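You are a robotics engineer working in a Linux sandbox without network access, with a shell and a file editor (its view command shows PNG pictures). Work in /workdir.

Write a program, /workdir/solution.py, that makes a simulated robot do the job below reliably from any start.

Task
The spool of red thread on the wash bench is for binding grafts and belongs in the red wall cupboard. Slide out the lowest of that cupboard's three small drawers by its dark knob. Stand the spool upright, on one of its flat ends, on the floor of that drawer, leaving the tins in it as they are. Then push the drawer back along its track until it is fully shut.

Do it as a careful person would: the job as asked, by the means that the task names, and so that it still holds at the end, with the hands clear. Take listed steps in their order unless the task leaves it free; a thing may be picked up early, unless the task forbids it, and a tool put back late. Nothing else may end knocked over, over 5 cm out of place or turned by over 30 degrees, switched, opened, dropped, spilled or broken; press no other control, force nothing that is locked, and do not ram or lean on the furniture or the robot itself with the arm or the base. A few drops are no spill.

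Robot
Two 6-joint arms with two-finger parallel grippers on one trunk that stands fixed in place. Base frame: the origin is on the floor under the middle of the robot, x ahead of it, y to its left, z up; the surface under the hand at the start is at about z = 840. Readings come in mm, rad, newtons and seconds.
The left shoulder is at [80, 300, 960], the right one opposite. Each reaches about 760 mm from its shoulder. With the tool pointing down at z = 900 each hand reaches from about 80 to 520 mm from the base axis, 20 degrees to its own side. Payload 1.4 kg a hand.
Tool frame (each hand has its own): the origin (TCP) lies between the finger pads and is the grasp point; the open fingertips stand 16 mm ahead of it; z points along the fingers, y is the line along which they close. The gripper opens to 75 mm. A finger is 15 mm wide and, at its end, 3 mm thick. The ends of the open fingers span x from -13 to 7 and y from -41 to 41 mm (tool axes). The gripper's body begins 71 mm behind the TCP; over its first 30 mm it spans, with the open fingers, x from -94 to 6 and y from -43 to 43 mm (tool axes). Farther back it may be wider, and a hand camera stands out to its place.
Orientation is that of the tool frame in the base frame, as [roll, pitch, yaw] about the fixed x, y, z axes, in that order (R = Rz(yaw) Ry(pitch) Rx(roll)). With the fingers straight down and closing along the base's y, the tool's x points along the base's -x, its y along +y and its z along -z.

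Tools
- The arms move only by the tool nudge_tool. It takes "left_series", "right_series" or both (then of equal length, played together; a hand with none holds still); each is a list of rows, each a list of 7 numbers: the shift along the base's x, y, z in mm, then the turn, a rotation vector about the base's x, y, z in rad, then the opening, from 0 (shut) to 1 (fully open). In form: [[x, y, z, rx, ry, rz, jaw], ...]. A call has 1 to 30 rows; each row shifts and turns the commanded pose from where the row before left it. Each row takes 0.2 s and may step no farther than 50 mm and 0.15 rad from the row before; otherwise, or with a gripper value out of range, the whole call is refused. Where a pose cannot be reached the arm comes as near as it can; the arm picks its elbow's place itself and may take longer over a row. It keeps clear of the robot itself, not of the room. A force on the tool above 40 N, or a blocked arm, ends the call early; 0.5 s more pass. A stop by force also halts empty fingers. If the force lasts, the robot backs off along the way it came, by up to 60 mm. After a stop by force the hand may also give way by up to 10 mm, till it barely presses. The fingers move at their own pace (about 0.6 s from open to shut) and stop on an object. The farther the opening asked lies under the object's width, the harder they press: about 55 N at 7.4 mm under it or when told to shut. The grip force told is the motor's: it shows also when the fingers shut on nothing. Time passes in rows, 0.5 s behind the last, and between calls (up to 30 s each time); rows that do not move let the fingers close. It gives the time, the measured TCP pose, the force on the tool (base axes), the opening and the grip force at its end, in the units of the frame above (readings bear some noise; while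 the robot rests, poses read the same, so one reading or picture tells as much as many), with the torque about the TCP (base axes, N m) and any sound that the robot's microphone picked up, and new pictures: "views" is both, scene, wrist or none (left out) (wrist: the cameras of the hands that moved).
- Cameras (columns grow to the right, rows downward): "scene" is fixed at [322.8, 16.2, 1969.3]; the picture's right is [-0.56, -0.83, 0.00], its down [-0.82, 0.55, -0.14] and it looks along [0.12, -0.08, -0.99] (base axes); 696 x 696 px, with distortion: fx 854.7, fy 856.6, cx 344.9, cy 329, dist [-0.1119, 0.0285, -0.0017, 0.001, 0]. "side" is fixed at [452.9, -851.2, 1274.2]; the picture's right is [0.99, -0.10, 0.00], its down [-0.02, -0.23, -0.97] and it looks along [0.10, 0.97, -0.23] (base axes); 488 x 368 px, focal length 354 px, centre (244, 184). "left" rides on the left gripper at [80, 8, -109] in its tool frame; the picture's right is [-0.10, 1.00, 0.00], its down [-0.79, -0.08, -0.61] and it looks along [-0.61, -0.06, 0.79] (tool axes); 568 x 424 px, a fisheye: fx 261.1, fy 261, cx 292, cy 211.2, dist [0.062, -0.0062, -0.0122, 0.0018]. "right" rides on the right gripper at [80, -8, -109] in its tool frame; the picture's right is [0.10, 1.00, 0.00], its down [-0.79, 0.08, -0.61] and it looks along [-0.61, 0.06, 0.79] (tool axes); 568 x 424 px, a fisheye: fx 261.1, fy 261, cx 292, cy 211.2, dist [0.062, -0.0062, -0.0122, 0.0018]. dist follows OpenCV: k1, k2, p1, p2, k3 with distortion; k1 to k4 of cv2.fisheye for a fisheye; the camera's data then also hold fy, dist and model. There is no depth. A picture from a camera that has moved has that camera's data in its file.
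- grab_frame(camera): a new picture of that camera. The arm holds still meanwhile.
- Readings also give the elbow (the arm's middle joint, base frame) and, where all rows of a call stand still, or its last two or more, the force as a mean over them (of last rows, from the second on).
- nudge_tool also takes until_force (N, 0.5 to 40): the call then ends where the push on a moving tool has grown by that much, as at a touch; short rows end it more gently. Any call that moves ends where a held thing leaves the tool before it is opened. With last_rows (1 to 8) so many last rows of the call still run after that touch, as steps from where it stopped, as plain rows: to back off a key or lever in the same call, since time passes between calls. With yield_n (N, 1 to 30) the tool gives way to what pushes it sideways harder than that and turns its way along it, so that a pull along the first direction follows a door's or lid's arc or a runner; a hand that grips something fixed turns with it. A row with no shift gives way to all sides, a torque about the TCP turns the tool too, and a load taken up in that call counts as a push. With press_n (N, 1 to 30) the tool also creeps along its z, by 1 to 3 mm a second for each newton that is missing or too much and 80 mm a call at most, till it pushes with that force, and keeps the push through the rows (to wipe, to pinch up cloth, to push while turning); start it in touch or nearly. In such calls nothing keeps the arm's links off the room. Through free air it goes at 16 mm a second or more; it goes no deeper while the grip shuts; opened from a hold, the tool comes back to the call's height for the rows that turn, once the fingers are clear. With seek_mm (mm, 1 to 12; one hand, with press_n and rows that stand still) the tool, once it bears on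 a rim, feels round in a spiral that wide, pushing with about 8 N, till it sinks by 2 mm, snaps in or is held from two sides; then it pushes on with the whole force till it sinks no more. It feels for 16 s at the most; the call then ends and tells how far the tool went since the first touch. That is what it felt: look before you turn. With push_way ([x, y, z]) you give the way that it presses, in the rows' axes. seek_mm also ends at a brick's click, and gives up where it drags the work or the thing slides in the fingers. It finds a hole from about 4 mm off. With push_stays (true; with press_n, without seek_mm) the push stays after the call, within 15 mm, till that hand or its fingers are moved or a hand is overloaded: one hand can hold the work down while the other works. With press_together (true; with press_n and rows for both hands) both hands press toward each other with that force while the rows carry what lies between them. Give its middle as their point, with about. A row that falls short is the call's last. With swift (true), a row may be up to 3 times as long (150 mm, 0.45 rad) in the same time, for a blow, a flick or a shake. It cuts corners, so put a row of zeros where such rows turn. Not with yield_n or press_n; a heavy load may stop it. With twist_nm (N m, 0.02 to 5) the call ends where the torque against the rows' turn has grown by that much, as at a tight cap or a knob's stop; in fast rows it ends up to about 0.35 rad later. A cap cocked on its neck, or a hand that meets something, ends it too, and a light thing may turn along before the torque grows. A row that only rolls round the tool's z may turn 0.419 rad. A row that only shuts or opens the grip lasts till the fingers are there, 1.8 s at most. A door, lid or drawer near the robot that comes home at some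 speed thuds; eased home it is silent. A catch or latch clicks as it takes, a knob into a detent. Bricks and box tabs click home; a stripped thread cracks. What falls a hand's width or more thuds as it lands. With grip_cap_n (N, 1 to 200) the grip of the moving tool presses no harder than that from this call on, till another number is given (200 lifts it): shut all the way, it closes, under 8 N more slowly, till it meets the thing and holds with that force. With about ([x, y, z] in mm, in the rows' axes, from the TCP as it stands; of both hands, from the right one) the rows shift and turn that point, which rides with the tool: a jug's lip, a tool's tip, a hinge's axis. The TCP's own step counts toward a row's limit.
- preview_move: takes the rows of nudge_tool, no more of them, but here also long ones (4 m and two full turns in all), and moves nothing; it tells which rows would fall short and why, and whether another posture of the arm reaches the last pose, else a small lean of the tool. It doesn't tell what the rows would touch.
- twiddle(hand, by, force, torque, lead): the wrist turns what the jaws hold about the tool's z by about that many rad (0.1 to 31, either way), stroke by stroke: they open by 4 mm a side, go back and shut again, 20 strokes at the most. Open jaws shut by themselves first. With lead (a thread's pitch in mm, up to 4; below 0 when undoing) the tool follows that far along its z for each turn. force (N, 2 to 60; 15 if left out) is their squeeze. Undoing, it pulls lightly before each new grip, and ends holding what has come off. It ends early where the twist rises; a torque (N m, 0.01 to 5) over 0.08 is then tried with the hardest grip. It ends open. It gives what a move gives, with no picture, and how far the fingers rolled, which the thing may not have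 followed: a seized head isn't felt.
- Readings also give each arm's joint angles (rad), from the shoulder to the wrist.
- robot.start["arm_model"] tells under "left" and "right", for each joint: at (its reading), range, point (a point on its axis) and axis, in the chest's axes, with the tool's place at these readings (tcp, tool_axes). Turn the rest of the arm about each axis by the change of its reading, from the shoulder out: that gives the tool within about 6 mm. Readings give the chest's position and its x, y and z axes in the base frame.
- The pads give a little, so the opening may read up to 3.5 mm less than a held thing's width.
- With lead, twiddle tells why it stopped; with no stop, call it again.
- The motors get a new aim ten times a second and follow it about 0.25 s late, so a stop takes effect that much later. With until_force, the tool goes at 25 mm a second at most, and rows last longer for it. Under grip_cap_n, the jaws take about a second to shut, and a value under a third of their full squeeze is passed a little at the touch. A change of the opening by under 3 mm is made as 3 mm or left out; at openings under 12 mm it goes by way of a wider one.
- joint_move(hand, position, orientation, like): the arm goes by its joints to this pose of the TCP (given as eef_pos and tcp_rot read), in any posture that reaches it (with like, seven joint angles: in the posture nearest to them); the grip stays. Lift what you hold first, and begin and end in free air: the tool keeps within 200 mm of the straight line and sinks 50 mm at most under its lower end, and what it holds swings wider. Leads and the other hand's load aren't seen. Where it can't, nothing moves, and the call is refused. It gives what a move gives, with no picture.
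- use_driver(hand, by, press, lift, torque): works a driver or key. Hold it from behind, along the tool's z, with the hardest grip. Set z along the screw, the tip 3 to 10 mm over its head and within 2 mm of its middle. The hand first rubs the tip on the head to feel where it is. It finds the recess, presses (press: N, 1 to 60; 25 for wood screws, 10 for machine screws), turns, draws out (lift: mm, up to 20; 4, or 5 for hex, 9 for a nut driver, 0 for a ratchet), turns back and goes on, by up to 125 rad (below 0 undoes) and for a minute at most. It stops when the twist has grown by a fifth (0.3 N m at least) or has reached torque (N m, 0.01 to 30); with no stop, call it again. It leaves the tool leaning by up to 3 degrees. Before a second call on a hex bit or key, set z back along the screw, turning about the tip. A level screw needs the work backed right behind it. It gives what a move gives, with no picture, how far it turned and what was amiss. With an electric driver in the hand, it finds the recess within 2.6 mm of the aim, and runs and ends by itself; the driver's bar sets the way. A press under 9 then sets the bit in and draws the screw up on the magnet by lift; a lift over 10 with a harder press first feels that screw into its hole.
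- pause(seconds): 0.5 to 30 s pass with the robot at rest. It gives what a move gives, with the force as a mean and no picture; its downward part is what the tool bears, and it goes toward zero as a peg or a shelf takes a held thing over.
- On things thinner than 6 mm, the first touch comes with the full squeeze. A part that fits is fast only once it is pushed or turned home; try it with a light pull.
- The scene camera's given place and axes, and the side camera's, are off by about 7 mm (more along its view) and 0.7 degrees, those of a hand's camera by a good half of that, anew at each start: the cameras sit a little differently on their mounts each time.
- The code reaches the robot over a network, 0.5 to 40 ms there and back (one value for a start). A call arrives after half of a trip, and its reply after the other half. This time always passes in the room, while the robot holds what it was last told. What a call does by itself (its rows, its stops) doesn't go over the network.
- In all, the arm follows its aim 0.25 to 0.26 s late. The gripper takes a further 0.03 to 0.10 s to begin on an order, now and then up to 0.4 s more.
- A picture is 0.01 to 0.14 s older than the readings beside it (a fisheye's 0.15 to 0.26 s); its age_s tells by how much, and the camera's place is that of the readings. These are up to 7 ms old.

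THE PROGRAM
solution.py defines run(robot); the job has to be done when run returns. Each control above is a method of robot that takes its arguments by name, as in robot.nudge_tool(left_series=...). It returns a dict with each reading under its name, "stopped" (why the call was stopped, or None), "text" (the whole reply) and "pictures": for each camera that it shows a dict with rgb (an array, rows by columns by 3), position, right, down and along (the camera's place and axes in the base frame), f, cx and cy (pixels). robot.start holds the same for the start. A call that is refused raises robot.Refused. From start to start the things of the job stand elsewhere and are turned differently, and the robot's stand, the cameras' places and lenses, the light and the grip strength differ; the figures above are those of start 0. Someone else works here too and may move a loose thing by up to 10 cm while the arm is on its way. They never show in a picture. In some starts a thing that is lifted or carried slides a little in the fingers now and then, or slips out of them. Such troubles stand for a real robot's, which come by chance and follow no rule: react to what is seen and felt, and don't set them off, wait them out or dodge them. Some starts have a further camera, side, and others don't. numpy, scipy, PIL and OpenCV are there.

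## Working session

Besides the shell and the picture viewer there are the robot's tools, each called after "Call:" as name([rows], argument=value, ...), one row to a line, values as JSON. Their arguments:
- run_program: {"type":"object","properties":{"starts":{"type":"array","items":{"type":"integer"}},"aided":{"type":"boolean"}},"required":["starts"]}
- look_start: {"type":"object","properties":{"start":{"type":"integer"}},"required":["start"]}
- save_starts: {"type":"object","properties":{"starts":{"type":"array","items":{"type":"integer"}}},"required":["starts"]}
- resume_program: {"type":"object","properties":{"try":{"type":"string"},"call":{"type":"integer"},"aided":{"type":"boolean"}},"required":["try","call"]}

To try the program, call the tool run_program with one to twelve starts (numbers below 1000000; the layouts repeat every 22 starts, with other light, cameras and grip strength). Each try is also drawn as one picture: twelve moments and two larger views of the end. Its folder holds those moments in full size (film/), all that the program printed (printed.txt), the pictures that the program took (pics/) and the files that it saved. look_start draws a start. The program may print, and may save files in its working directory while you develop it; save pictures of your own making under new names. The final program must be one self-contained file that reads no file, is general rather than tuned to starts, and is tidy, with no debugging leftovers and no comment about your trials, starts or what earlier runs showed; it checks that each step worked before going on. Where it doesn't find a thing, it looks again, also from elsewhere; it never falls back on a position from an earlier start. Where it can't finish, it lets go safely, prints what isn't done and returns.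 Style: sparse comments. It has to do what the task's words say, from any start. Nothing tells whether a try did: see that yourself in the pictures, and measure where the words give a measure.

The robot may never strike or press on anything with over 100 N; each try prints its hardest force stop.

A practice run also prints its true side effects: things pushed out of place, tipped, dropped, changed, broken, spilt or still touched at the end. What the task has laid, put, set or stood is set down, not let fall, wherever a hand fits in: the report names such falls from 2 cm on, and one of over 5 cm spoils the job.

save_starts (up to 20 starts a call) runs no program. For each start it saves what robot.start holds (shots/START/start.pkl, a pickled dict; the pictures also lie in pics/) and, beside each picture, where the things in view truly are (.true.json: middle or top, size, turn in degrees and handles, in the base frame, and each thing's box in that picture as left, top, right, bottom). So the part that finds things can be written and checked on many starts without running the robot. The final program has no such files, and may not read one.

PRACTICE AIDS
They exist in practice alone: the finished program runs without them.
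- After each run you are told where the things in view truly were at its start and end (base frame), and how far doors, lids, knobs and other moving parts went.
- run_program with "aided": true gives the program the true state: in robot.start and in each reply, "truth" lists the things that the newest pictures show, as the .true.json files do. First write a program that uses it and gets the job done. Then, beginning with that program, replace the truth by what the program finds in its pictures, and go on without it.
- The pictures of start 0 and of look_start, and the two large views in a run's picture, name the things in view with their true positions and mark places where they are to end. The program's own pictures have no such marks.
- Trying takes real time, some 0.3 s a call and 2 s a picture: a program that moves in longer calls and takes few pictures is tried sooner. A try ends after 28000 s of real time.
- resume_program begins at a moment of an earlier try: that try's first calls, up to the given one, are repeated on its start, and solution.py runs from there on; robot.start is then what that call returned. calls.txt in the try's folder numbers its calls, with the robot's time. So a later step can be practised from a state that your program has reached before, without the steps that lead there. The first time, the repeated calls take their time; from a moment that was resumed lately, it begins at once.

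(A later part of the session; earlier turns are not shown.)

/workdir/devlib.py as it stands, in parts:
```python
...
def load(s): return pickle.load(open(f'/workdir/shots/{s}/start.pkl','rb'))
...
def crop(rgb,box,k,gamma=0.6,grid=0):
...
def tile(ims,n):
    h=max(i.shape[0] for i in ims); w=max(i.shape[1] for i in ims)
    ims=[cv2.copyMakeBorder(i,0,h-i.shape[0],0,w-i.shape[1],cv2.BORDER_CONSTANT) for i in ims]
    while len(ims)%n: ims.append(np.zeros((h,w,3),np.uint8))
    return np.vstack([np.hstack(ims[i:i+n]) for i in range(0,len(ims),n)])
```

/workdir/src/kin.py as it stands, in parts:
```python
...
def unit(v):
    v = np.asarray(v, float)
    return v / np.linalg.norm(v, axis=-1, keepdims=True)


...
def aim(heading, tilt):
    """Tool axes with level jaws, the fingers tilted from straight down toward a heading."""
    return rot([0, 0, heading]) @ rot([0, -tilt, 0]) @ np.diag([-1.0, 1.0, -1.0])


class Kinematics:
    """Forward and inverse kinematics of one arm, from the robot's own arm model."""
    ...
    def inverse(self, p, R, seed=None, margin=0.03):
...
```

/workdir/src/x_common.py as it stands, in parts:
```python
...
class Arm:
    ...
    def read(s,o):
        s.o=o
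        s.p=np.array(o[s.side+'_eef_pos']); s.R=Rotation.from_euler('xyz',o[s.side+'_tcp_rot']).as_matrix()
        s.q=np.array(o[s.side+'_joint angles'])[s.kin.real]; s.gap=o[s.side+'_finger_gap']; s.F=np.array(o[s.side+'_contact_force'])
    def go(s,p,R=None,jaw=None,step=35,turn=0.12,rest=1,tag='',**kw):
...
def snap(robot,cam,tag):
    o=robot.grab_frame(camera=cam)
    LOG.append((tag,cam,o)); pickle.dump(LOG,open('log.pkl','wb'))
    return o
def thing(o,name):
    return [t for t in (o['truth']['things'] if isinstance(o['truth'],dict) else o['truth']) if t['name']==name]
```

Call:
run_program(starts=[0], aided=true)

```text
start 0: the program ran to its end; ended at 20 s after 22 calls; force stops 0; side effects: none; picture: runs/003_start0/film.png
truly, at the start (base frame, mm): grafting drawer middle [692.0, -30.0, 1158.0], slid to 0.0 (shut 0.0, open 158.0); thread spool middle [549.0, -297.0, 862.0], turned 16.0 degrees; soap tablet middle [393.0, -300.0, 849.0], turned -66.0 degrees; soap tablet middle [393.0, -355.0, 849.0], turned -54.0 degrees; soap tablet middle [323.0, -300.0, 849.0], turned -90.0 degrees; soap tablet middle [323.0, -355.0, 849.0], turned -78.0 degrees; well pump switch middle [476.0, 325.0, 752.0], turned to -30.0 degrees (shut -30.0, open 30.0); priming cock middle [515.0, 432.0, 830.0], turned to -0.0 degrees (shut 0.0, open 90.0); peg drawer middle [523.0, -456.0, 702.0], slid to 0.0 (shut 0.0, open 360.0); dish cloth middle [440.0, -616.0, 841.0], its own corners [[308.0, -544.0, 841.0], [309.0, -548.0, 843.0], [569.0, -548.0, 843.0], [570.0, -547.0, 841.0]], 53% lying open; pot of basil middle [710.0, -521.0, 965.0], turned -90.0 degrees; suction valve middle [335.0, 600.0, 580.0], turned to 90.0 degrees (shut 0.0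, open 90.0)
truly, at the end (base frame, mm): grafting drawer middle [692.0, -30.0, 1158.0], slid to 0.0 (shut 0.0, open 158.0); thread spool middle [549.0, -297.0, 862.0], turned 16.0 degrees; grafting drawer top [730.0, -30.0, 1139.0], turned -90.0 degrees; soap tablet middle [393.0, -300.0, 849.0], turned -66.0 degrees; soap tablet middle [393.0, -355.0, 849.0], turned -54.0 degrees; plant tag drawer middle [692.0, -30.0, 1247.0], slid to 0.0 (shut 0.0, open 158.0); soap tablet middle [323.0, -300.0, 849.0], turned -90.0 degrees; soap tablet middle [323.0, -355.0, 849.0], turned -78.0 degrees; raffia drawer middle [692.0, -30.0, 1335.0], slid to 0.0 (shut 0.0, open 158.0); peg drawer middle [523.0, -456.0, 702.0], slid to 0.0 (shut 0.0, open 360.0); pot of basil middle [710.0, -521.0, 965.0], turned -90.0 degrees; dish cloth middle [440.0, -616.0, 841.0], its own corners [[308.0, -544.0, 841.0], [309.0, -548.0, 843.0], [569.0, -548.0, 843.0], [570.0, -547.0, 841.0]], 53% lying open; well pump plug middle [838.0, -20.0, 950.0], turned -90.0 degrees; fertiliser box middle [694.0, -58.0, 1482.0], turned -89.0 degrees; button drawer middle [736.0, -333.0, 1276.0], slid to 0.0 (shut 0.0, open 115.0); elastic drawer middle [736.0, -448.0, 1276.0], slid to 0.0 (shut 0.0, open 115.0)
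truly, parts that move: grafting drawer slides from 0 (shut) to 158 (open) mm: 0 at the start, 0 to 0 on the way, 0 at the end; well pump switch turns from -30 (shut) to 30 (open) degrees: -30 at the start, -30 to -30 on the way, -30 at the end; priming cock turns from 0 (shut) to 90 (open) degrees: -0 at the start, -0 to -0 on the way, -0 at the end; peg drawer slides from 0 (shut) to 360 (open) mm: 0 at the start, 0 to 0 on the way, 0 at the end; suction valve turns from 0 (shut) to 90 (open) degrees: 90 at the start, 90 to 90 on the way, 90 at the end; plant tag drawer slides from 0 (shut) to 158 (open) mm: 0 at the start, 0 to 0 on the way, 0 at the end; raffia drawer slides from 0 (shut) to 158 (open) mm: 0 at the start, 0 to 0 on the way, 0 at the end; button drawer slides from 0 (shut) to 115 (open) mm: 0 at the start, 0 to 0 on the way, 0 at the end
 1. ] rot [0.1 0.3 0.5] F [2.8 1.9 2.2] gap 75.0 q [ 0.208 -0.536  2.258  0.131  1.393 -0.051] None
time_s: 4.5
left_eef_pos: [399.7, 200.7, 1101.0]
left_tcp_rot: [-3.14, 1.294, 2.751]
left_contact_force: [2.8, 1.9, 2.2]
left_wrist_torque: [0.03, 0.09, -0.01]
left_finger_gap: 75.0
left_grip_force: 0.0
left_joint angles: [0.208, -0.536, 0.0, 2.258, 0.131, 1.393, -0.051]
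left_elbow: [-51.9, 323.9, 1186.9]
right_eef_pos: [397.7, -297.4, 884.5]
right_tcp_rot: [3.137, 0.001, -3.131]
right_contact_force: [-0.1, 0.2, 0.1]
right_wrist_torque: [0.01, 0.0, 0.0]
right_finger_gap: 75.0
right_grip_force: 0.0
right_joint angles: [0.005, 0.468, 0.0, 1.628, 1.044, 1.566, -0.005]
right_elbow: [198.9, -299.0, 1196.0]
left joints allow a turn about the tool's z of: [1.92, -2.094]
chest position: [0.1, 0.1, 959.9]
chest axes: [[1.0, 0.0, 0.0], [0.0, 1.0, 0.0], [0.0, 0.0, 1.0]]
taken dict_keys(['stopped', 'text', 'taken', 'truth', 'pictures'])
 left t 6.6 cmd [ 398.  -30. 1157.] err [-1.3  4.  -1.6] rot [ 0.2  0.6 -0.2] F [-1.   4.3 -1.7] gap 75.0 q [ 1.087  0.084  1.808 -0.302  2.655  0.016] None
 left t 7.6 cmd [ 398.  -30. 1157.] err [-1.4  4.  -1.5] rot [ 0.2  0.6 -0.2] F [-2.1  3.8 -2.1] gap 75.0 q [ 1.087  0.084  1.808 -0.302  2.655  0.016] None
 left t 8.5 cmd [ 398.  -30. 1157.] err [-1.4  3.9 -1.5] rot [ 0.1  0.5 -0.2] F [-1.4  3.4 -1.5] gap 75.0 q [ 1.087  0.084  1.808 -0.302  2.655  0.016] None
 left t 9.8 cmd [ 478.  -30. 1157.] err [-3.8  1.3  2.7] rot [-0.2 -0.2  0.1] F [-5.   4.6 -1.9] gap 75.0 q [ 0.925  0.251  1.611 -0.297  2.498  0.   ] None
 left t 11.0 cmd [ 548.  -30. 1157.] err [-4.7  2.5  5.5] rot [ 0.  -0.3  0.1] F [-4.8  4.5 -2.3] gap 75.0 q [ 0.803  0.428  1.365 -0.23   2.375 -0.007] None
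 left t 12.9 cmd [ 548.  -30. 1157.] err [-4.3  1.5  3.9] rot [ 0.2 -0.3  0.1] F [-2.5  2.5 -0.8] gap 0.0 q [ 0.803  0.433  1.361 -0.23   2.377 -0.007] None
 left t 14.7 cmd [ 548.  -30. 1157.] err [-4.3  1.6  3.8] rot [ 0.2 -0.2  0.2] F [-1.2  0.7 -0.3] gap 44.5 q [ 0.803  0.433  1.361 -0.23   2.375 -0.007] None
 right t 16.1 cmd [ 397.7 -297.6  984.5] err [-1.6  0.8 -6.1] rot [0.  0.8 0.2] F [-0.3  0.3 -1.5] gap 75.0 q [ 0.007  0.436  1.3    1.417  1.566 -0.005] None
 right t 18.4 cmd [ 489. -297.  972.] err [ 0.5  0.2 -3. ] rot [0.  0.7 0.1] F [3.8 0.  1. ] gap 75.0 q [0.009 0.007 2.115 0.082 1.576 0.003] None
 right t 19.5 cmd [ 514. -297.  912.] err [0.8 0.8 4.1] rot [ 0.1 -0.5  0.2] F [-0.2  0.   4. ] gap 75.0 q [ 0.01   0.178  2.171 -0.168  1.576  0.005] None
```

```bash
cd /workdir; ls -R runs/003_start0 | head -70; head -c 1500 runs/003_start0/printed.txt; cat runs/003_start0/calls.txt | cut -c1-150 | head; python3 -c "
from devlib import *
L=pickle.load(open('runs/003_start0/log.pkl','rb'))
ims=[crop(o['pictures'][c]['rgb'],(0,0,568,424),1,0.75) for t,c,o in L]
cv2.imwrite('tmp/a.png',tile(ims[:10],3)); print([t for t,c,o in L])
print(L[0][2]['truth']); print(L[0][2]['taken'])
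"
```

```text
runs/003_start0:
calls.txt
film
film.png
log.pkl
pics
printed.txt
solution.py

runs/003_start0/film:
00_0s.png
01_0s.png
02_7s.png
03_7s.png
04_7s.png
05_13s.png
06_13s.png
07_18s.png
08_18s.png
09_18s.png
10_20s.png
11_20s.png

runs/003_start0/pics:
000_left.json
000_left.png
000_right.json
000_right.png
000_scene.json
000_scene.png
000_side.json
000_side.png
003_left.json
003_left.png
006_left.json
006_left.png
010_left.json
010_left.png
012_left.json
012_left.png
015_left.json
015_left.png
017_left.json
017_left.png
018_side.json
018_side.png
022_right.json
022_right.png
024_right.json
024_right.png
025_side.json
025_side.png
<class 'list'>
 left t 1.4 cmd [377.9 297.7 975.3] err [-1.3 -0.4 -6.4] rot [ 0.  1. -0.] F [-0.1  0.8 -2.3] gap 75.0 q [ 0.007  0.354  1.452  1.347  1.567 -0.005] None
 left t 4.5 cmd [ 400  200 1100] err [-0.3  0.7  1. ] rot [0.1 0.3 0.5] F [2.8 1.9 2.2] gap 75.0 q [ 0.208 -0.536  2.258  0.131  1.393 -0.051] None
time_s: 4.5
left_eef_pos: [399.7, 200.7, 1101.0]
left_tcp_rot: [-3.14, 1.294, 2.751]
left_contact_force: [2.8, 1.9, 2.2]
left_wrist_torque: [0.03, 0.09, -0.01]
left_finger_gap: 75.0
left_grip_force: 0.0
left_joint angles: [0.208, -0.536, 0.0, 2.258, 0.131, 1.393, -0.051]
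left_elbow: [-51.9, 323.9, 1186.9]
right_eef_pos: [397.7, -297.4, 884.5]
right_tcp_rot: [3.137, 0.001, -3.131]
right_contact_force: [-0.1, 0.2, 0.1]
right_wrist_torque: [0.01, 0.0, 0.0]
right_finger_gap: 75.0
right_grip_force: 0.0
right_joint angles: [0.005, 0.468, 0.0, 1.628, 1.044, 1.566, -0.005]
right_elbow: [198.9, -299.0, 1196.0]
left joints allow a turn about the tool's z of: [1.92, -2.094]
chest position: [0.1, 0.1, 959.9]
chest axes: [[1.0, 0.0, 0.0], [0.0, 1.0, 0.0], [0.0, 0.0, 1.0]]
taken dict_keys(['stopped', 'text', 'taken', 'truth', 'pictures'])
 left t 6.6 cmd [ 398.  -30. 1157.] err [-1.3  4.  -1.6] rot [ 0.2  0.6 -0.2] F [-1.   4.3 -1.7] gap 75.0 q [ 1.087  0.084  1.808 -0.302  2.655  0.016] None
 left t 7.6 cmd [ 398.  -30. 1157.] err [-1.4  4.  -1.5] rot [ 0.2  0.6 -0.2] F [-2.1  3.8 -2.1] gap 75.0 q [ 1.087  0.084  1.808 -0.302  2.655  0.016] None
 left t 8.5 cmd [ 398.  -30. 1151 1.4 s nudge_tool
2 4.5 s nudge_tool
3 4.5 s grab_frame
4 6.6 s nudge_tool
5 6.7 s grab_frame
6 7.6 s nudge_tool
7 8.5 s nudge_tool
8 9.8 s nudge_tool
9 9.8 s grab_frame
10 11.0 s nudge_tool
['look0', 'look1', 'look2', 'look3', 'shut', 'half', 'side', 'sp0', 'sp1', 'side']
[{'name': 'grafting drawer', 'centre': [692.0, -30.0, 1158.0], 'handles': [[598.0, -30.0, 1157.0]], 'moves': 'slides', 'axis': [-1.0, 0.0, 0.0], 'now': 0.0, 'shut_open': [0.0, 158.0]}, {'name': 'thread spool', 'centre': [549.0, -297.0, 862.0], 'size': [32.0, 30.0, 44.0], 'yaw': 16.0, 'tilt': 0, 'foot_top_z': [840.0, 884.0]}, {'name': 'soap tablet', 'centre': [393.0, -300.0, 849.0], 'size': [40.0, 30.0, 18.0], 'yaw': -66.0, 'tilt': 0, 'foot_top_z': [840.0, 858.0]}, {'name': 'soap tablet', 'centre': [393.0, -355.0, 849.0], 'size': [40.0, 30.0, 18.0], 'yaw': -54.0, 'tilt': 0, 'foot_top_z': [840.0, 858.0]}, {'name':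 'soap tablet', 'centre': [323.0, -300.0, 849.0], 'size': [40.0, 30.0, 18.0], 'yaw': -90.0, 'tilt': 0, 'foot_top_z': [840.0, 858.0]}, {'name': 'soap tablet', 'centre': [323.0, -355.0, 849.0], 'size': [40.0, 30.0, 18.0], 'yaw': -78.0, 'tilt': 0, 'foot_top_z': [840.0, 858.0]}, {'name': 'peg drawer', 'centre': [523.0, -456.0, 702.0], 'handles': [[308.0, -456.0, 725.0]], 'moves': 'slides', 'axis': [-1.0, 0.0, 0.0], 'now': 0.0, 'shut_open': [0.0, 360.0]}, {'name': 'dish cloth', 'centre': [440.0, -616.0, 841.0], 'corners': [[572.0, -696.0, 841.0], [570.0, -547.0, 841.0], [308.0, -544.0, 841.0], [311.0, -694.0, 841.0]], 'top_z': 843.0, 'own_corners': [[308.0, -544.0, 841.0], [309.0, -548.0, 843.0], [569.0, -548.0, 843.0], [570.0, -547.0, 841.0]], 'lies_open': 0.53}, {'name': 'priming cock', 'centre': [515.0, 432.0, 830.0], 'handles': [[511.0, 418.0, 830.0]], 'moves': 'turns', 'axis': [-1.0, 0.0, 0.0], 'pivot': [550.0, 450.0, 830.0], 'now': -0.0, 'shut_open': [0.0, 90.0]}, {'name': 'well pump switch', 'centre': [476.0, 325.0, 752.0], 'handles': [[465.0, 325.0, 746.0]], 'moves': 'turns', 'axis': [0.0, 1.0, 0.0], 'pivot': [481.0, 325.0, 755.0], 'now': -30.0, 'shut_open': [-30.0, 30.0]}, {'name': 'pot of basil', 'centre': [710.0, -521.0, 965.0], 'size': [160.0, 160.0, 250.0], 'yaw': -90.0, 'tilt': 0, 'foot_top_z': [840.0, 1090.0]}, {'name': 'plant tag drawer', 'centre': [692.0, -30.0, 1247.0], 'handles': [[598.0, -30.0, 1246.0]], 'moves': 'slides', 'axis': [-1.0, 0.0, 0.0], 'now': 0.0, 'shut_open': [0.0, 158.0]}, {'name': 'raffia drawer', 'centre': [692.0, -30.0, 1335.0], 'handles': [[598.0, -30.0, 1334.0]], 'moves': 'slides', 'axis': [-1.0, 0.0, 0.0], 'now': 0.0, 'shut_open': [0.0, 158.0]}]
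```

View /workdir/tmp/a.png

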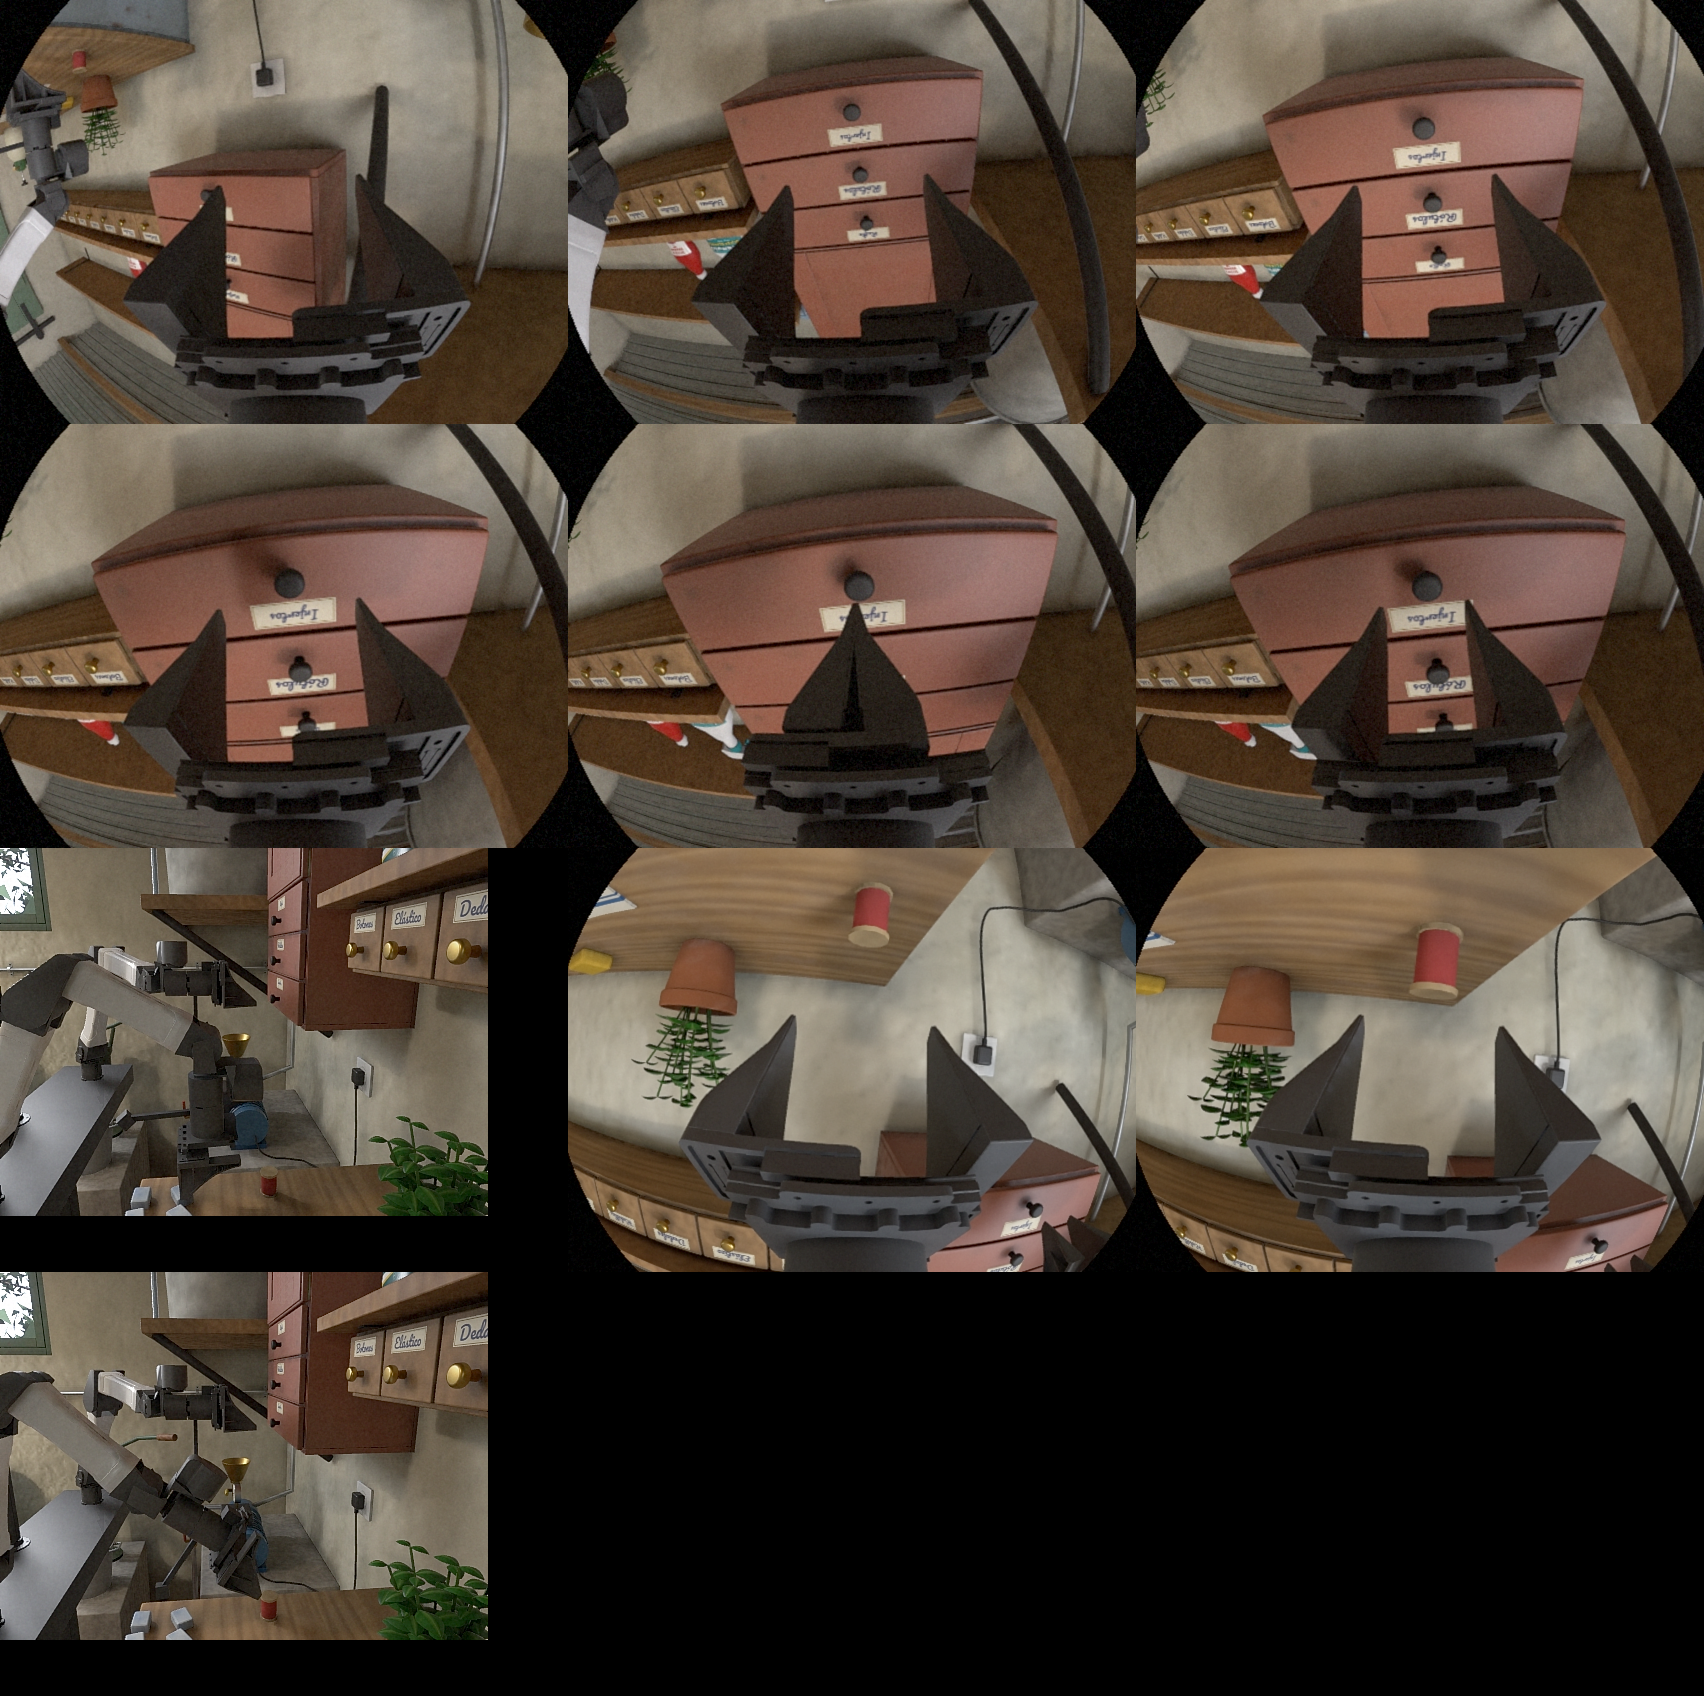

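```bash
cd /workdir; cat > src/cam.py <<'E'


class View:
    """A picture with its lens and its place in the base frame."""

    def __init__(self, picture):
        self.rgb = np.ascontiguousarray(picture["rgb"], np.uint8)
        self.p = np.array(picture["position"], float)
        self.R = Rotation.from_matrix(np.array([picture[k] for k in ("right", "down", "along")], float).T).as_matrix()
        self.f = np.array([picture["f"], picture.get("fy", picture["f"])], float)
        self.c = np.array([picture["cx"], picture["cy"]], float)
        self.fisheye = picture.get("model") == "fisheye"
        self.dist = np.array(picture.get("dist", np.zeros(5)), float)

    def pixels(self, local):
        x, y, z = np.moveaxis(np.asarray(local, float), -1, 0)
        if self.fisheye:
            r = np.hypot(x, y) + 1e-9
            a = np.minimum(np.arctan2(r, z), 1.6)
            k = a * np.polyval(np.r_[self.dist[::-1], 1], a * a) / r
            u, v = x * k, y * k
        else:
            k1, k2, p1, p2, k3 = self.dist
            z = np.maximum(z, 1.0)
            x, y = np.clip(x / z, -1.5, 1.5), np.clip(y / z, -1.5, 1.5)
            s = x * x + y * y
            k = 1 + s * (k1 + s * (k2 + s * k3))
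            u = x * k + 2 * p1 * x * y + p2 * (s + 2 * x * x)
            v = y * k + p1 * (s + 2 * y * y) + 2 * p2 * x * y
        return np.stack([u, v], -1) * self.f + self.c

    def local_rays(self, pixels):
        n = (np.asarray(pixels, float) - self.c) / self.f
        if self.fisheye:
            r = np.linalg.norm(n, axis=-1, keepdims=True) + 1e-9
            a = np.minimum(r, 1.5)
            for _ in range(8):
                a = np.minimum(r / np.polyval(np.r_[self.dist[::-1], 1], a * a), 1.5)
            return np.concatenate([n / r * np.sin(a), np.cos(a)], -1)
        flat = cv2.undistortPoints(n.reshape(-1, 1, 2), np.eye(3), self.dist).reshape(n.shape)
        return unit(np.concatenate([flat, np.ones_like(flat[..., :1])], -1))

    def project(self, points):
        return self.pixels((np.asarray(points, float) - self.p) @ self.R)

    def rays(self, pixels):
        return self.local_rays(pixels) @ self.R.T

    def on_plane(self, pixels, point, normal):
        rays = self.rays(pixels)
        return self.p + rays * (np.dot(np.asarray(point) - self.p, normal) / (rays @ normal))[..., None]
E
cat > src/x2.py <<'E'

def run(robot):
    L=Arm(robot,'left'); Rr=Arm(robot,'right')
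    knob=np.array(thing(robot.start,'grafting drawer')[0]['handles'][0])
    spool=np.array(thing(robot.start,'thread spool')[0]['centre'])
    L.go(L.cp+[-20,0,90])
    fw=aim(0,math.pi/2)
    o=L.go([400,200,1100],aim(-0.4,1.3))
    L.go(knob+[-50,0,0],fw,jaw=0.7); snap(robot,'left','look3')
    L.go(knob+[-25,0,-3],fw,step=10); snap(robot,'left','look4')
    L.go(knob+[3,0,-3],fw,step=10); snap(robot,'left','look5')
    L.go(L.cp,jaw=0,rest=5); snap(robot,'left','gripped'); print(L.o['left_grip_force'])
    for k in range(8):
        o=L.go(L.cp+[-21,0,0],step=7); print([t['now'] for t in thing(o,'grafting drawer')])
    snap(robot,'left','open'); snap(robot,'scene','open'); snap(robot,'side','open')
    L.go(L.cp,jaw=0.7,rest=4)
    L.go(L.cp+[-40,0,0]); snap(robot,'left','back')
    L.go([370,200,1200],aim(-0.6,1.2),jaw=1)
    L.go([440,60,1330],aim(-0.6,0.9)); snap(robot,'left','above')
    L.go([400,250,1200],aim(-0.3,1.0))
    o=snap(robot,'scene','open'); print(o['truth'])
    Rr.go(Rr.cp+[-30,0,150],aim(0,0.7))
    Rr.go([400,-260,1290],aim(0.4,1.1)); snap(robot,'right','above')
    Rr.go([480,-110,1330],aim(0.5,0.95)); snap(robot,'right','above')
    Rr.go([510,-80,1260],aim(0.5,1.0)); snap(robot,'right','above')
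    snap(robot,'side','open')
E
cat src/kin.py src/cam.py src/x_common.py src/x2.py > solution.py; python3 -c "
from solution import *
from devlib import *
L=pickle.load(open('runs/003_start0/log.pkl','rb'))
for t,c,o in L:
    if c=='side': continue
    v=View(o['pictures'][c])
    print(t,v.p,np.round(v.project([[598,-30,1157],[598,-30,1246],[598,-30,1334],[549,-297,884]]),1).tolist())
k=Kinematics(load(0),'left')
for p,R in (([440,60,1330],aim(-0.6,.9)),): print(k.inverse(np.array(p),R))
k=Kinematics(load(0),'right')
for p,R in (([480,-110,1330],aim(0.5,.95)),([510,-80,1260],aim(.5,1.0)),([400,-260,1290],aim(0.4,1.1))): print(k.inverse(np.array(p),R))
ims=[crop(L[3][2]['pictures']['left']['rgb'],(200,120,400,320),4,0.7,grid=20),crop(L[8][2]['pictures']['right']['rgb'],(200,40,400,240),4,0.7,grid=20)]
cv2.imwrite('tmp/a.png',tile(ims,2))
"
```

```text
look0 [ 285.9  256.7 1053.5] [[215.6, 185.8], [225.5, 234.4], [234.9, 275.5], [87.6, 65.2]]
look1 [ 287.1  -17.7 1075.9] [[289.5, 108.1], [296.3, 172.7], [301.4, 222.7], [37.3, -37.6]]
look2 [ 365.4  -21.3 1079. ] [[289.7, 123.0], [297.6, 201.3], [302.9, 255.5], [-7.7, -39.6]]
look3 [ 435.   -20.  1081.4] [[287.4, 152.0], [298.2, 244.5], [304.5, 298.8], [-48.8, -23.6]]
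shut [ 435.6  -20.8 1080.1] [[288.9, 154.3], [299.5, 246.2], [305.7, 300.1], [-49.6, -22.4]]
half [ 435.6  -20.7 1080. ] [[288.9, 154.6], [299.6, 246.4], [305.7, 300.3], [-49.7, -22.2]]
sp0 [ 354.7 -304.2  969.3] [[474.6, 362.6], [455.8, 412.5], [437.3, 450.8], [294.6, 96.1]]
sp1 [ 380.1 -304.   913.4] [[471.7, 400.6], [450.4, 443.4], [431.0, 475.2], [290.9, 154.5]]
None
None
None
[-0.04557475  0.0346417   0.73951713  1.30999344  1.17660848 -0.21335729]
```

View /workdir/tmp/a.png

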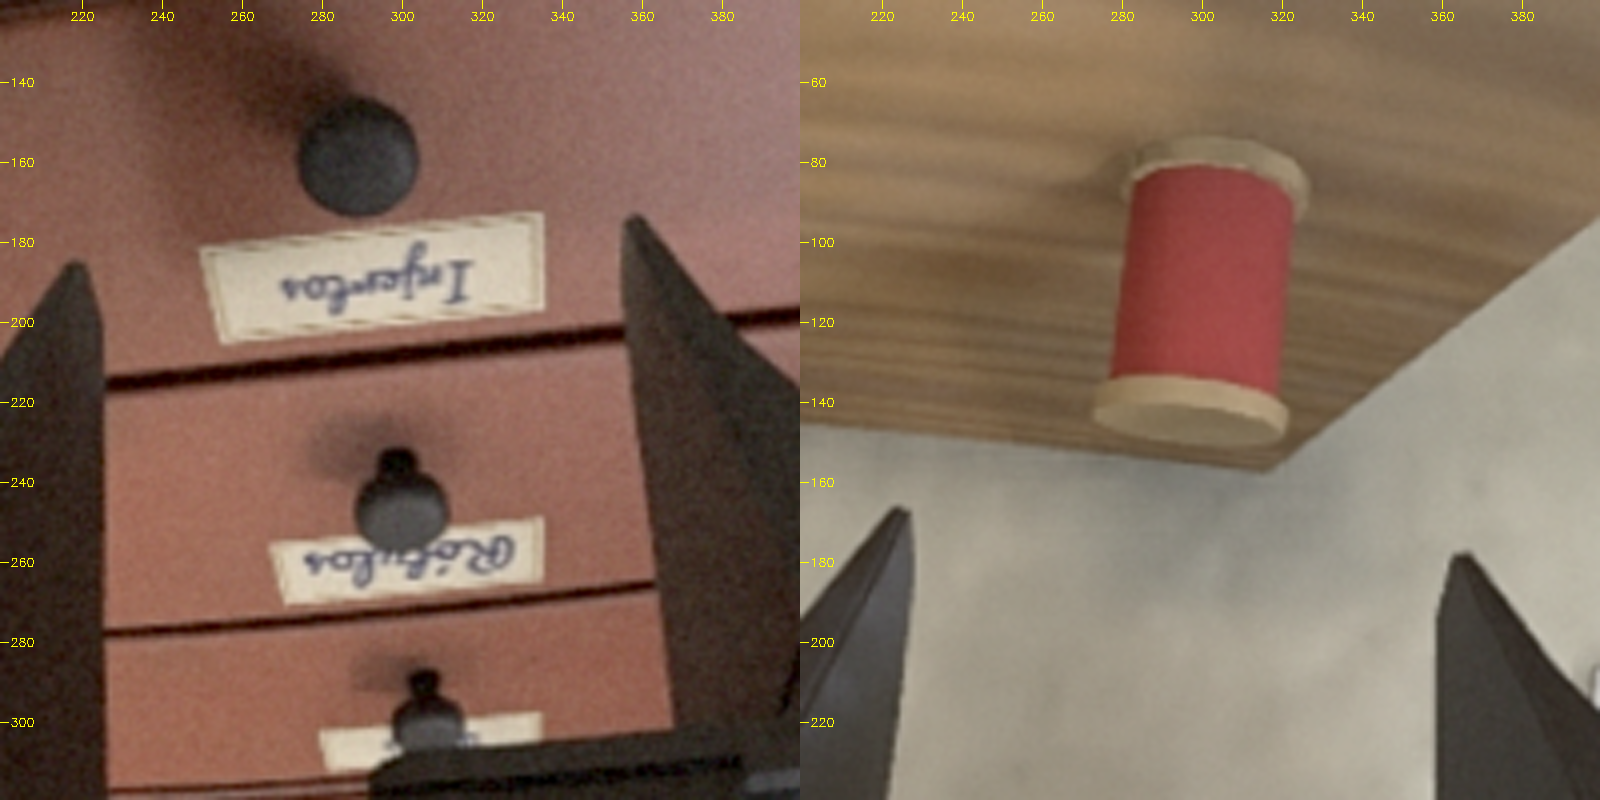

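```bash
cd /workdir; python3 -c "
from solution import *
from devlib import *
k=Kinematics(load(0),'right')
for xy in ([450,-130],[480,-110],[510,-80],[540,-60],[560,-20],[590,0]):
  h=math.atan2(xy[1]+300,xy[0]-60)
  print(xy,round(h,2),[ (t,max([z for z in range(1000,1500,10) if k.inverse(np.array([*xy,z]),aim(h,math.radians(t))) is not None] or [0])) for t in (40,50,55,60,65,70,80)])
"

```

```text
[450, -130] 0.41 [(40, 1170), (50, 1220), (55, 1240), (60, 1260), (65, 1290), (70, 1310), (80, 1350)]
[480, -110] 0.42 [(40, 1150), (50, 1200), (55, 1220), (60, 1240), (65, 1270), (70, 1290), (80, 1340)]
[510, -80] 0.45 [(40, 1110), (50, 1170), (55, 1190), (60, 1220), (65, 1250), (70, 1270), (80, 1320)]
[540, -60] 0.46 [(40, 1070), (50, 1130), (55, 1160), (60, 1190), (65, 1220), (70, 1250), (80, 1300)]
[560, -20] 0.51 [(40, 1020), (50, 1100), (55, 1130), (60, 1160), (65, 1190), (70, 1220), (80, 1270)]
[590, 0] 0.52 [(40, 0), (50, 1050), (55, 1080), (60, 1120), (65, 1150), (70, 1180), (80, 1240)]
```

```bash
cd /workdir; python3 - <<'E'
s=open('src/x2.py').read()
s=s.replace("[-25,0,-3]","[-25,0,-1]").replace("[3,0,-3]","[3,0,-1]")
s=s.replace("L.go([440,60,1330],aim(-0.6,0.9))","L.go([440,120,1280],aim(-0.45,1.15))")
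s=s.replace("Rr.go([480,-110,1330],aim(0.5,0.95))","Rr.go([450,-130,1280],aim(0.41,1.15))").replace("Rr.go([510,-80,1260],aim(0.5,1.0))","Rr.go([510,-80,1280],aim(0.45,1.3))")
open('src/x2.py','w').write(s)
E
cat src/kin.py src/cam.py src/x_common.py src/x2.py > solution.py
```

```text
(no output)
```

Call:
run_program(starts=[0], aided=true)

```text
start 0: the program crashed; ended at 16 s after 13 calls; force stops 0; side effects: orchard cupboard grafting is still touched; picture: runs/004_start0/film.png
truly, at the start (base frame, mm): grafting drawer middle [692.0, -30.0, 1158.0], slid to 0.0 (shut 0.0, open 158.0); thread spool middle [549.0, -297.0, 862.0], turned 16.0 degrees; soap tablet middle [393.0, -300.0, 849.0], turned -66.0 degrees; soap tablet middle [393.0, -355.0, 849.0], turned -54.0 degrees; soap tablet middle [323.0, -300.0, 849.0], turned -90.0 degrees; soap tablet middle [323.0, -355.0, 849.0], turned -78.0 degrees; well pump switch middle [476.0, 325.0, 752.0], turned to -30.0 degrees (shut -30.0, open 30.0); priming cock middle [515.0, 432.0, 830.0], turned to -0.0 degrees (shut 0.0, open 90.0); peg drawer middle [523.0, -456.0, 702.0], slid to 0.0 (shut 0.0, open 360.0); dish cloth middle [440.0, -616.0, 841.0], its own corners [[308.0, -544.0, 841.0], [309.0, -548.0, 843.0], [569.0, -548.0, 843.0], [570.0, -547.0, 841.0]], 53% lying open; pot of basil middle [710.0, -521.0, 965.0], turned -90.0 degrees; suction valve middle [335.0, 600.0, 580.0], turned to 90.0 degrees (shut 0.0, open 90.0)
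truly, at the end (base frame, mm): grafting drawer middle [641.0, -30.0, 1158.0], slid to 51.2 (shut 0.0, open 158.0); thread spool middle [549.0, -297.0, 862.0], turned 16.0 degrees; grafting drawer top [679.0, -30.0, 1139.0], turned -90.0 degrees; soap tablet middle [393.0, -300.0, 849.0], turned -66.0 degrees; soap tablet middle [393.0, -355.0, 849.0], turned -54.0 degrees; soap tablet middle [323.0, -300.0, 849.0], turned -90.0 degrees; grafting wax tin middle [631.0, -29.0, 1150.0], turned -96.0 degrees; soap tablet middle [323.0, -355.0, 849.0], turned -78.0 degrees; grafting wax tin middle [630.0, 88.0, 1150.0], turned -96.0 degrees; plant tag drawer middle [692.0, -30.0, 1247.0], slid to 0.0 (shut 0.0, open 158.0); raffia drawer middle [692.0, -30.0, 1335.0], slid to 0.0 (shut 0.0, open 158.0); peg drawer middle [523.0, -456.0, 702.0], slid to 0.0 (shut 0.0, open 360.0); dish cloth middle [440.0, -616.0, 841.0], its own corners [[308.0, -544.0, 841.0], [309.0, -548.0, 843.0], [569.0, -548.0, 843.0], [570.0, -547.0, 841.0]], 53% lying open; well pump plug middle [838.0, -20.0, 950.0], turned -90.0 degrees; fertiliser box middle [694.0, -58.0, 1482.0], turned -89.0 degrees; button drawer middle [736.0, -333.0, 1276.0], slid to 0.0 (shut 0.0, open 115.0)
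truly, parts that move: grafting drawer slides from 0 (shut) to 158 (open) mm: 0 at the start, 0 to 51.2 on the way, 51.2 at the end; well pump switch turns from -30 (shut) to 30 (open) degrees: -30 at the start, -30 to -30 on the way, -30 at the end; priming cock turns from 0 (shut) to 90 (open) degrees: -0 at the start, -0 to -0 on the way, -0 at the end; peg drawer slides from 0 (shut) to 360 (open) mm: 0 at the start, 0 to 0 on the way, 0 at the end; suction valve turns from 0 (shut) to 90 (open) degrees: 90 at the start, 90 to 90 on the way, 90 at the end; plant tag drawer slides from 0 (shut) to 158 (open) mm: 0 at the start, 0 to 0 on the way, 0 at the end; raffia drawer slides from 0 (shut) to 158 (open) mm: 0 at the start, 0 to 0 on the way, 0 at the end; button drawer slides from 0 (shut) to 115 (open) mm: 0 at the start, 0 to 0 on the way, 0 at the end
 left t 1.4 cmd [377.9 297.7 975.3] err [-1.3 -0.4 -6.4] rot [ 0.  1. -0.] F [-0.1  0.8 -2.3] gap 75.0 q [ 0.007  0.354  1.452  1.347  1.567 -0.005] None
 left t 4.5 cmd [ 400  200 1100] err [-0.3  0.7  1. ] rot [0.1 0.3 0.5] F [2.8 1.9 2.2] gap 75.0 q [ 0.208 -0.536  2.258  0.131  1.393 -0.051] None
 left t 6.8 cmd [ 548.  -30. 1157.] err [-1.1  4.8  5.1] rot [-0.6 -0.2 -0.1] F [-3.7  4.5 -2.2] gap 52.9 q [ 0.792  0.429  1.36  -0.223  2.361  0.007] None
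 left t 8.1 cmd [ 573.  -30. 1156.] err [-3.8  1.7  4.3] rot [-0.6 -0.3  0.3] F [-4.6  3.5 -1.3] gap 52.9 q [ 0.764  0.51   1.251 -0.197  2.339  0.005] None
 left t 9.5 cmd [ 601.  -30. 1156.] err [-4.2  1.5  5.1] rot [-0.5 -0.3  0.3] F [-5.9  4.6 -2.6] gap 52.9 q [ 0.726  0.606  1.101 -0.143  2.302  0.003] None
 left t 11.6 cmd [ 601.  -30. 1156.] err [-3.8  4.3  4.5] rot [-0.2 -0.   1. ] F [-7.   4.2 -0.7] gap 21.3 q [ 0.724  0.607  1.094 -0.133  2.313  0.003] None
55.0
 left t 13.0 cmd [ 580.  -30. 1156.] err [4.4 1.8 5.3] rot [-0.7 -1.1  0.5] F [ 7.6 -6.1  2.7] gap 21.3 q [ 0.745  0.559  1.189 -0.202  2.323 -0.007] None
[10.9]
 left t 14.3 cmd [ 559.  -30. 1156.] err [5.1 1.7 4.8] rot [-0.7 -1.   0.5] F [ 6.1 -6.   2.9] gap 21.3 q [ 0.773  0.494  1.288 -0.236  2.353 -0.005] None
[31.2]
 left t 15.6 cmd [ 538.  -30. 1156.] err [6.1 1.1 4.9] rot [-0.8 -0.9  0.5] F [ 6.3 -4.3  3.5] gap 21.3 q [ 0.805  0.435  1.374 -0.26   2.384 -0.003] None
Traceback (most recent call last):
  File "solution.py", line 157, in run
    o=L.go(L.cp+[-21,0,0],step=7); print([t['now'] for t in thing(o,'grafting drawer')])
                                          ~^^^^^^^
KeyError: 'now'
```

```bash
cd /workdir; sed -i "s/t\['now'\]/t.get('now')/" src/x2.py; cat src/kin.py src/cam.py src/x_common.py src/x2.py > solution.py
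```

```text
(no output)
```

Call:
run_program(starts=[0], aided=true)

```text
start 0: the program ran to its end; ended at 38 s after 37 calls; force stops 0; side effects: none; picture: runs/005_start0/film.png
truly, at the start (base frame, mm): grafting drawer middle [692.0, -30.0, 1158.0], slid to 0.0 (shut 0.0, open 158.0); thread spool middle [549.0, -297.0, 862.0], turned 16.0 degrees; soap tablet middle [393.0, -300.0, 849.0], turned -66.0 degrees; soap tablet middle [393.0, -355.0, 849.0], turned -54.0 degrees; soap tablet middle [323.0, -300.0, 849.0], turned -90.0 degrees; soap tablet middle [323.0, -355.0, 849.0], turned -78.0 degrees; well pump switch middle [476.0, 325.0, 752.0], turned to -30.0 degrees (shut -30.0, open 30.0); priming cock middle [515.0, 432.0, 830.0], turned to -0.0 degrees (shut 0.0, open 90.0); peg drawer middle [523.0, -456.0, 702.0], slid to 0.0 (shut 0.0, open 360.0); dish cloth middle [440.0, -616.0, 841.0], its own corners [[308.0, -544.0, 841.0], [309.0, -548.0, 843.0], [569.0, -548.0, 843.0], [570.0, -547.0, 841.0]], 53% lying open; pot of basil middle [710.0, -521.0, 965.0], turned -90.0 degrees; suction valve middle [335.0, 600.0, 580.0], turned to 90.0 degrees (shut 0.0, open 90.0)
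truly, at the end (base frame, mm): grafting drawer middle [534.0, -30.0, 1158.0], slid to 157.6 (shut 0.0, open 158.0); thread spool middle [549.0, -297.0, 862.0], turned 16.0 degrees; grafting drawer top [572.0, -30.0, 1139.0], turned -90.0 degrees; grafting wax tin middle [525.0, -29.0, 1150.0], turned -96.0 degrees; plant tag drawer middle [692.0, -30.0, 1247.0], slid to 0.0 (shut 0.0, open 158.0); raffia drawer middle [692.0, -30.0, 1335.0], slid to 0.0 (shut 0.0, open 158.0); grafting wax tin middle [523.0, 88.0, 1150.0], turned -96.0 degrees; fertiliser box middle [694.0, -58.0, 1482.0], turned -89.0 degrees; button drawer middle [736.0, -333.0, 1276.0], slid to 0.0 (shut 0.0, open 115.0); priming cock middle [515.0, 432.0, 830.0], turned to -0.0 degrees (shut 0.0, open 90.0); orchard cupboard door middle [622.0, -30.0, 1613.0], turned to 0.0 degrees (shut 0.0, open 100.0); hand pump lever middle [170.0, 636.0, 993.0], turned to -0.0 degrees (shut 0.0, open 35.0); well pump switch middle [476.0, 325.0, 752.0], turned to -30.0 degrees (shut -30.0, open 30.0); spray bottle middle [720.0, -370.0, 1495.0], turned -90.0 degrees; elastic drawer middle [736.0, -448.0, 1276.0], slid to 0.0 (shut 0.0, open 115.0); spray bottle trigger middle [720.0, -333.0, 1585.0], turned to -0.0 degrees (shut 0.0, open 20.0)
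truly, parts that move: grafting drawer slides from 0 (shut) to 158 (open) mm: 0 at the start, 0 to 157.6 on the way, 157.6 at the end; well pump switch turns from -30 (shut) to 30 (open) degrees: -30 at the start, -30 to -30 on the way, -30 at the end; priming cock turns from 0 (shut) to 90 (open) degrees: -0 at the start, -0 to -0 on the way, -0 at the end; peg drawer slides from 0 (shut) to 360 (open) mm: 0 at the start, 0 to 0 on the way, 0 at the end; suction valve turns from 0 (shut) to 90 (open) degrees: 90 at the start, 90 to 90 on the way, 90 at the end; plant tag drawer slides from 0 (shut) to 158 (open) mm: 0 at the start, 0 to 0 on the way, 0 at the end; raffia drawer slides from 0 (shut) to 158 (open) mm: 0 at the start, 0 to 0 on the way, 0 at the end; button drawer slides from 0 (shut) to 115 (open) mm: 0 at the start, 0 to 0 on the way, 0 at the end
_z': [840.0, 858.0]}, {'name': 'soap tablet', 'centre': [323.0, -300.0, 849.0], 'size': [40.0, 30.0, 18.0], 'yaw': -90.0, 'tilt': 0, 'foot_top_z': [840.0, 858.0]}, {'name': 'soap tablet', 'centre': [323.0, -355.0, 849.0], 'size': [40.0, 30.0, 18.0], 'yaw': -78.0, 'tilt': 0, 'foot_top_z': [840.0, 858.0]}, {'name': 'peg drawer', 'centre': [523.0, -456.0, 702.0], 'handles': [[308.0, -456.0, 725.0]], 'moves': 'slides', 'axis': [-1.0, 0.0, 0.0], 'now': 0.0, 'shut_open': [0.0, 360.0]}, {'name': 'grafting wax tin', 'centre': [523.0, 88.0, 1150.0], 'size': [74.0, 74.0, 22.0], 'yaw': -96.0, 'tilt': 0, 'foot_top_z': [1139.0, 1161.0]}, {'name': 'dish cloth', 'centre': [440.0, -616.0, 841.0], 'corners': [[572.0, -696.0, 841.0], [570.0, -547.0, 841.0], [308.0, -544.0, 841.0], [311.0, -694.0, 841.0]], 'top_z': 843.0, 'own_corners': [[308.0, -544.0, 841.0], [309.0, -548.0, 843.0], [569.0, -548.0, 843.0], [570.0, -547.0, 841.0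]], 'lies_open': 0.53}, {'name': 'priming cock', 'centre': [515.0, 432.0, 830.0], 'handles': [[511.0, 418.0, 830.0]], 'moves': 'turns', 'axis': [-1.0, 0.0, 0.0], 'pivot': [550.0, 450.0, 830.0], 'now': -0.0, 'shut_open': [0.0, 90.0]}, {'name': 'hand pump lever', 'centre': [170.0, 636.0, 993.0], 'handles': [[285.0, 545.0, 1025.0]], 'moves': 'turns', 'axis': [0.0, 1.0, 0.0], 'pivot': [25.0, 740.0, 940.0], 'now': -0.0, 'shut_open': [0.0, 35.0]}, {'name': 'well pump switch', 'centre': [476.0, 325.0, 752.0], 'handles': [[465.0, 325.0, 746.0]], 'moves': 'turns', 'axis': [0.0, 1.0, 0.0], 'pivot': [481.0, 325.0, 755.0], 'now': -30.0, 'shut_open': [-30.0, 30.0]}, {'name': 'pot of basil', 'centre': [710.0, -521.0, 965.0], 'size': [160.0, 160.0, 250.0], 'yaw': -90.0, 'tilt': 0, 'foot_top_z': [840.0, 1090.0]}, {'name': 'grafting wax tin', 'centre': [525.0, -29.0, 1150.0], 'size': [74.0, 74.0, 22.0], 'yaw': -96.0, 'tilt': 0, 'foot_top_z': [1139.0, 1161.0]}]
 right t 32.8 cmd [ 367.7 -297.6 1034.5] err [0.7 0.3 0. ] rot [-0.   0.2  0.1] F [ 1.2 -0.8  2. ] gap 75.0 q [ 0.012 -0.314  1.983  0.778  1.578  0.007] None
 right t 35.1 cmd [ 400 -260 1290] err [-1.  -0.2  0.3] rot [ 0.1 -0.3  0.1] F [-2.3  2.4 -7.5] gap 75.0 q [-0.047  0.023  0.759  1.299  1.175 -0.213] None
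 right t 36.7 cmd [ 450 -130 1280] err [-1.9 -0.5 -1.5] rot [-0.2  0.1  0.3] F [-0.9  0.  -0.4] gap 75.0 q [ 0.41   0.173  0.738  1.082  1.566 -0.005] None
 right t 38.0 cmd [ 510  -80 1280] err [-2.2 -2.4 -0.5] rot [0.  0.2 0.1] F [-3.5 -2.1 -5.3] gap 75.0 q [0.454 0.291 0.757 0.796 1.574 0.002] None
```

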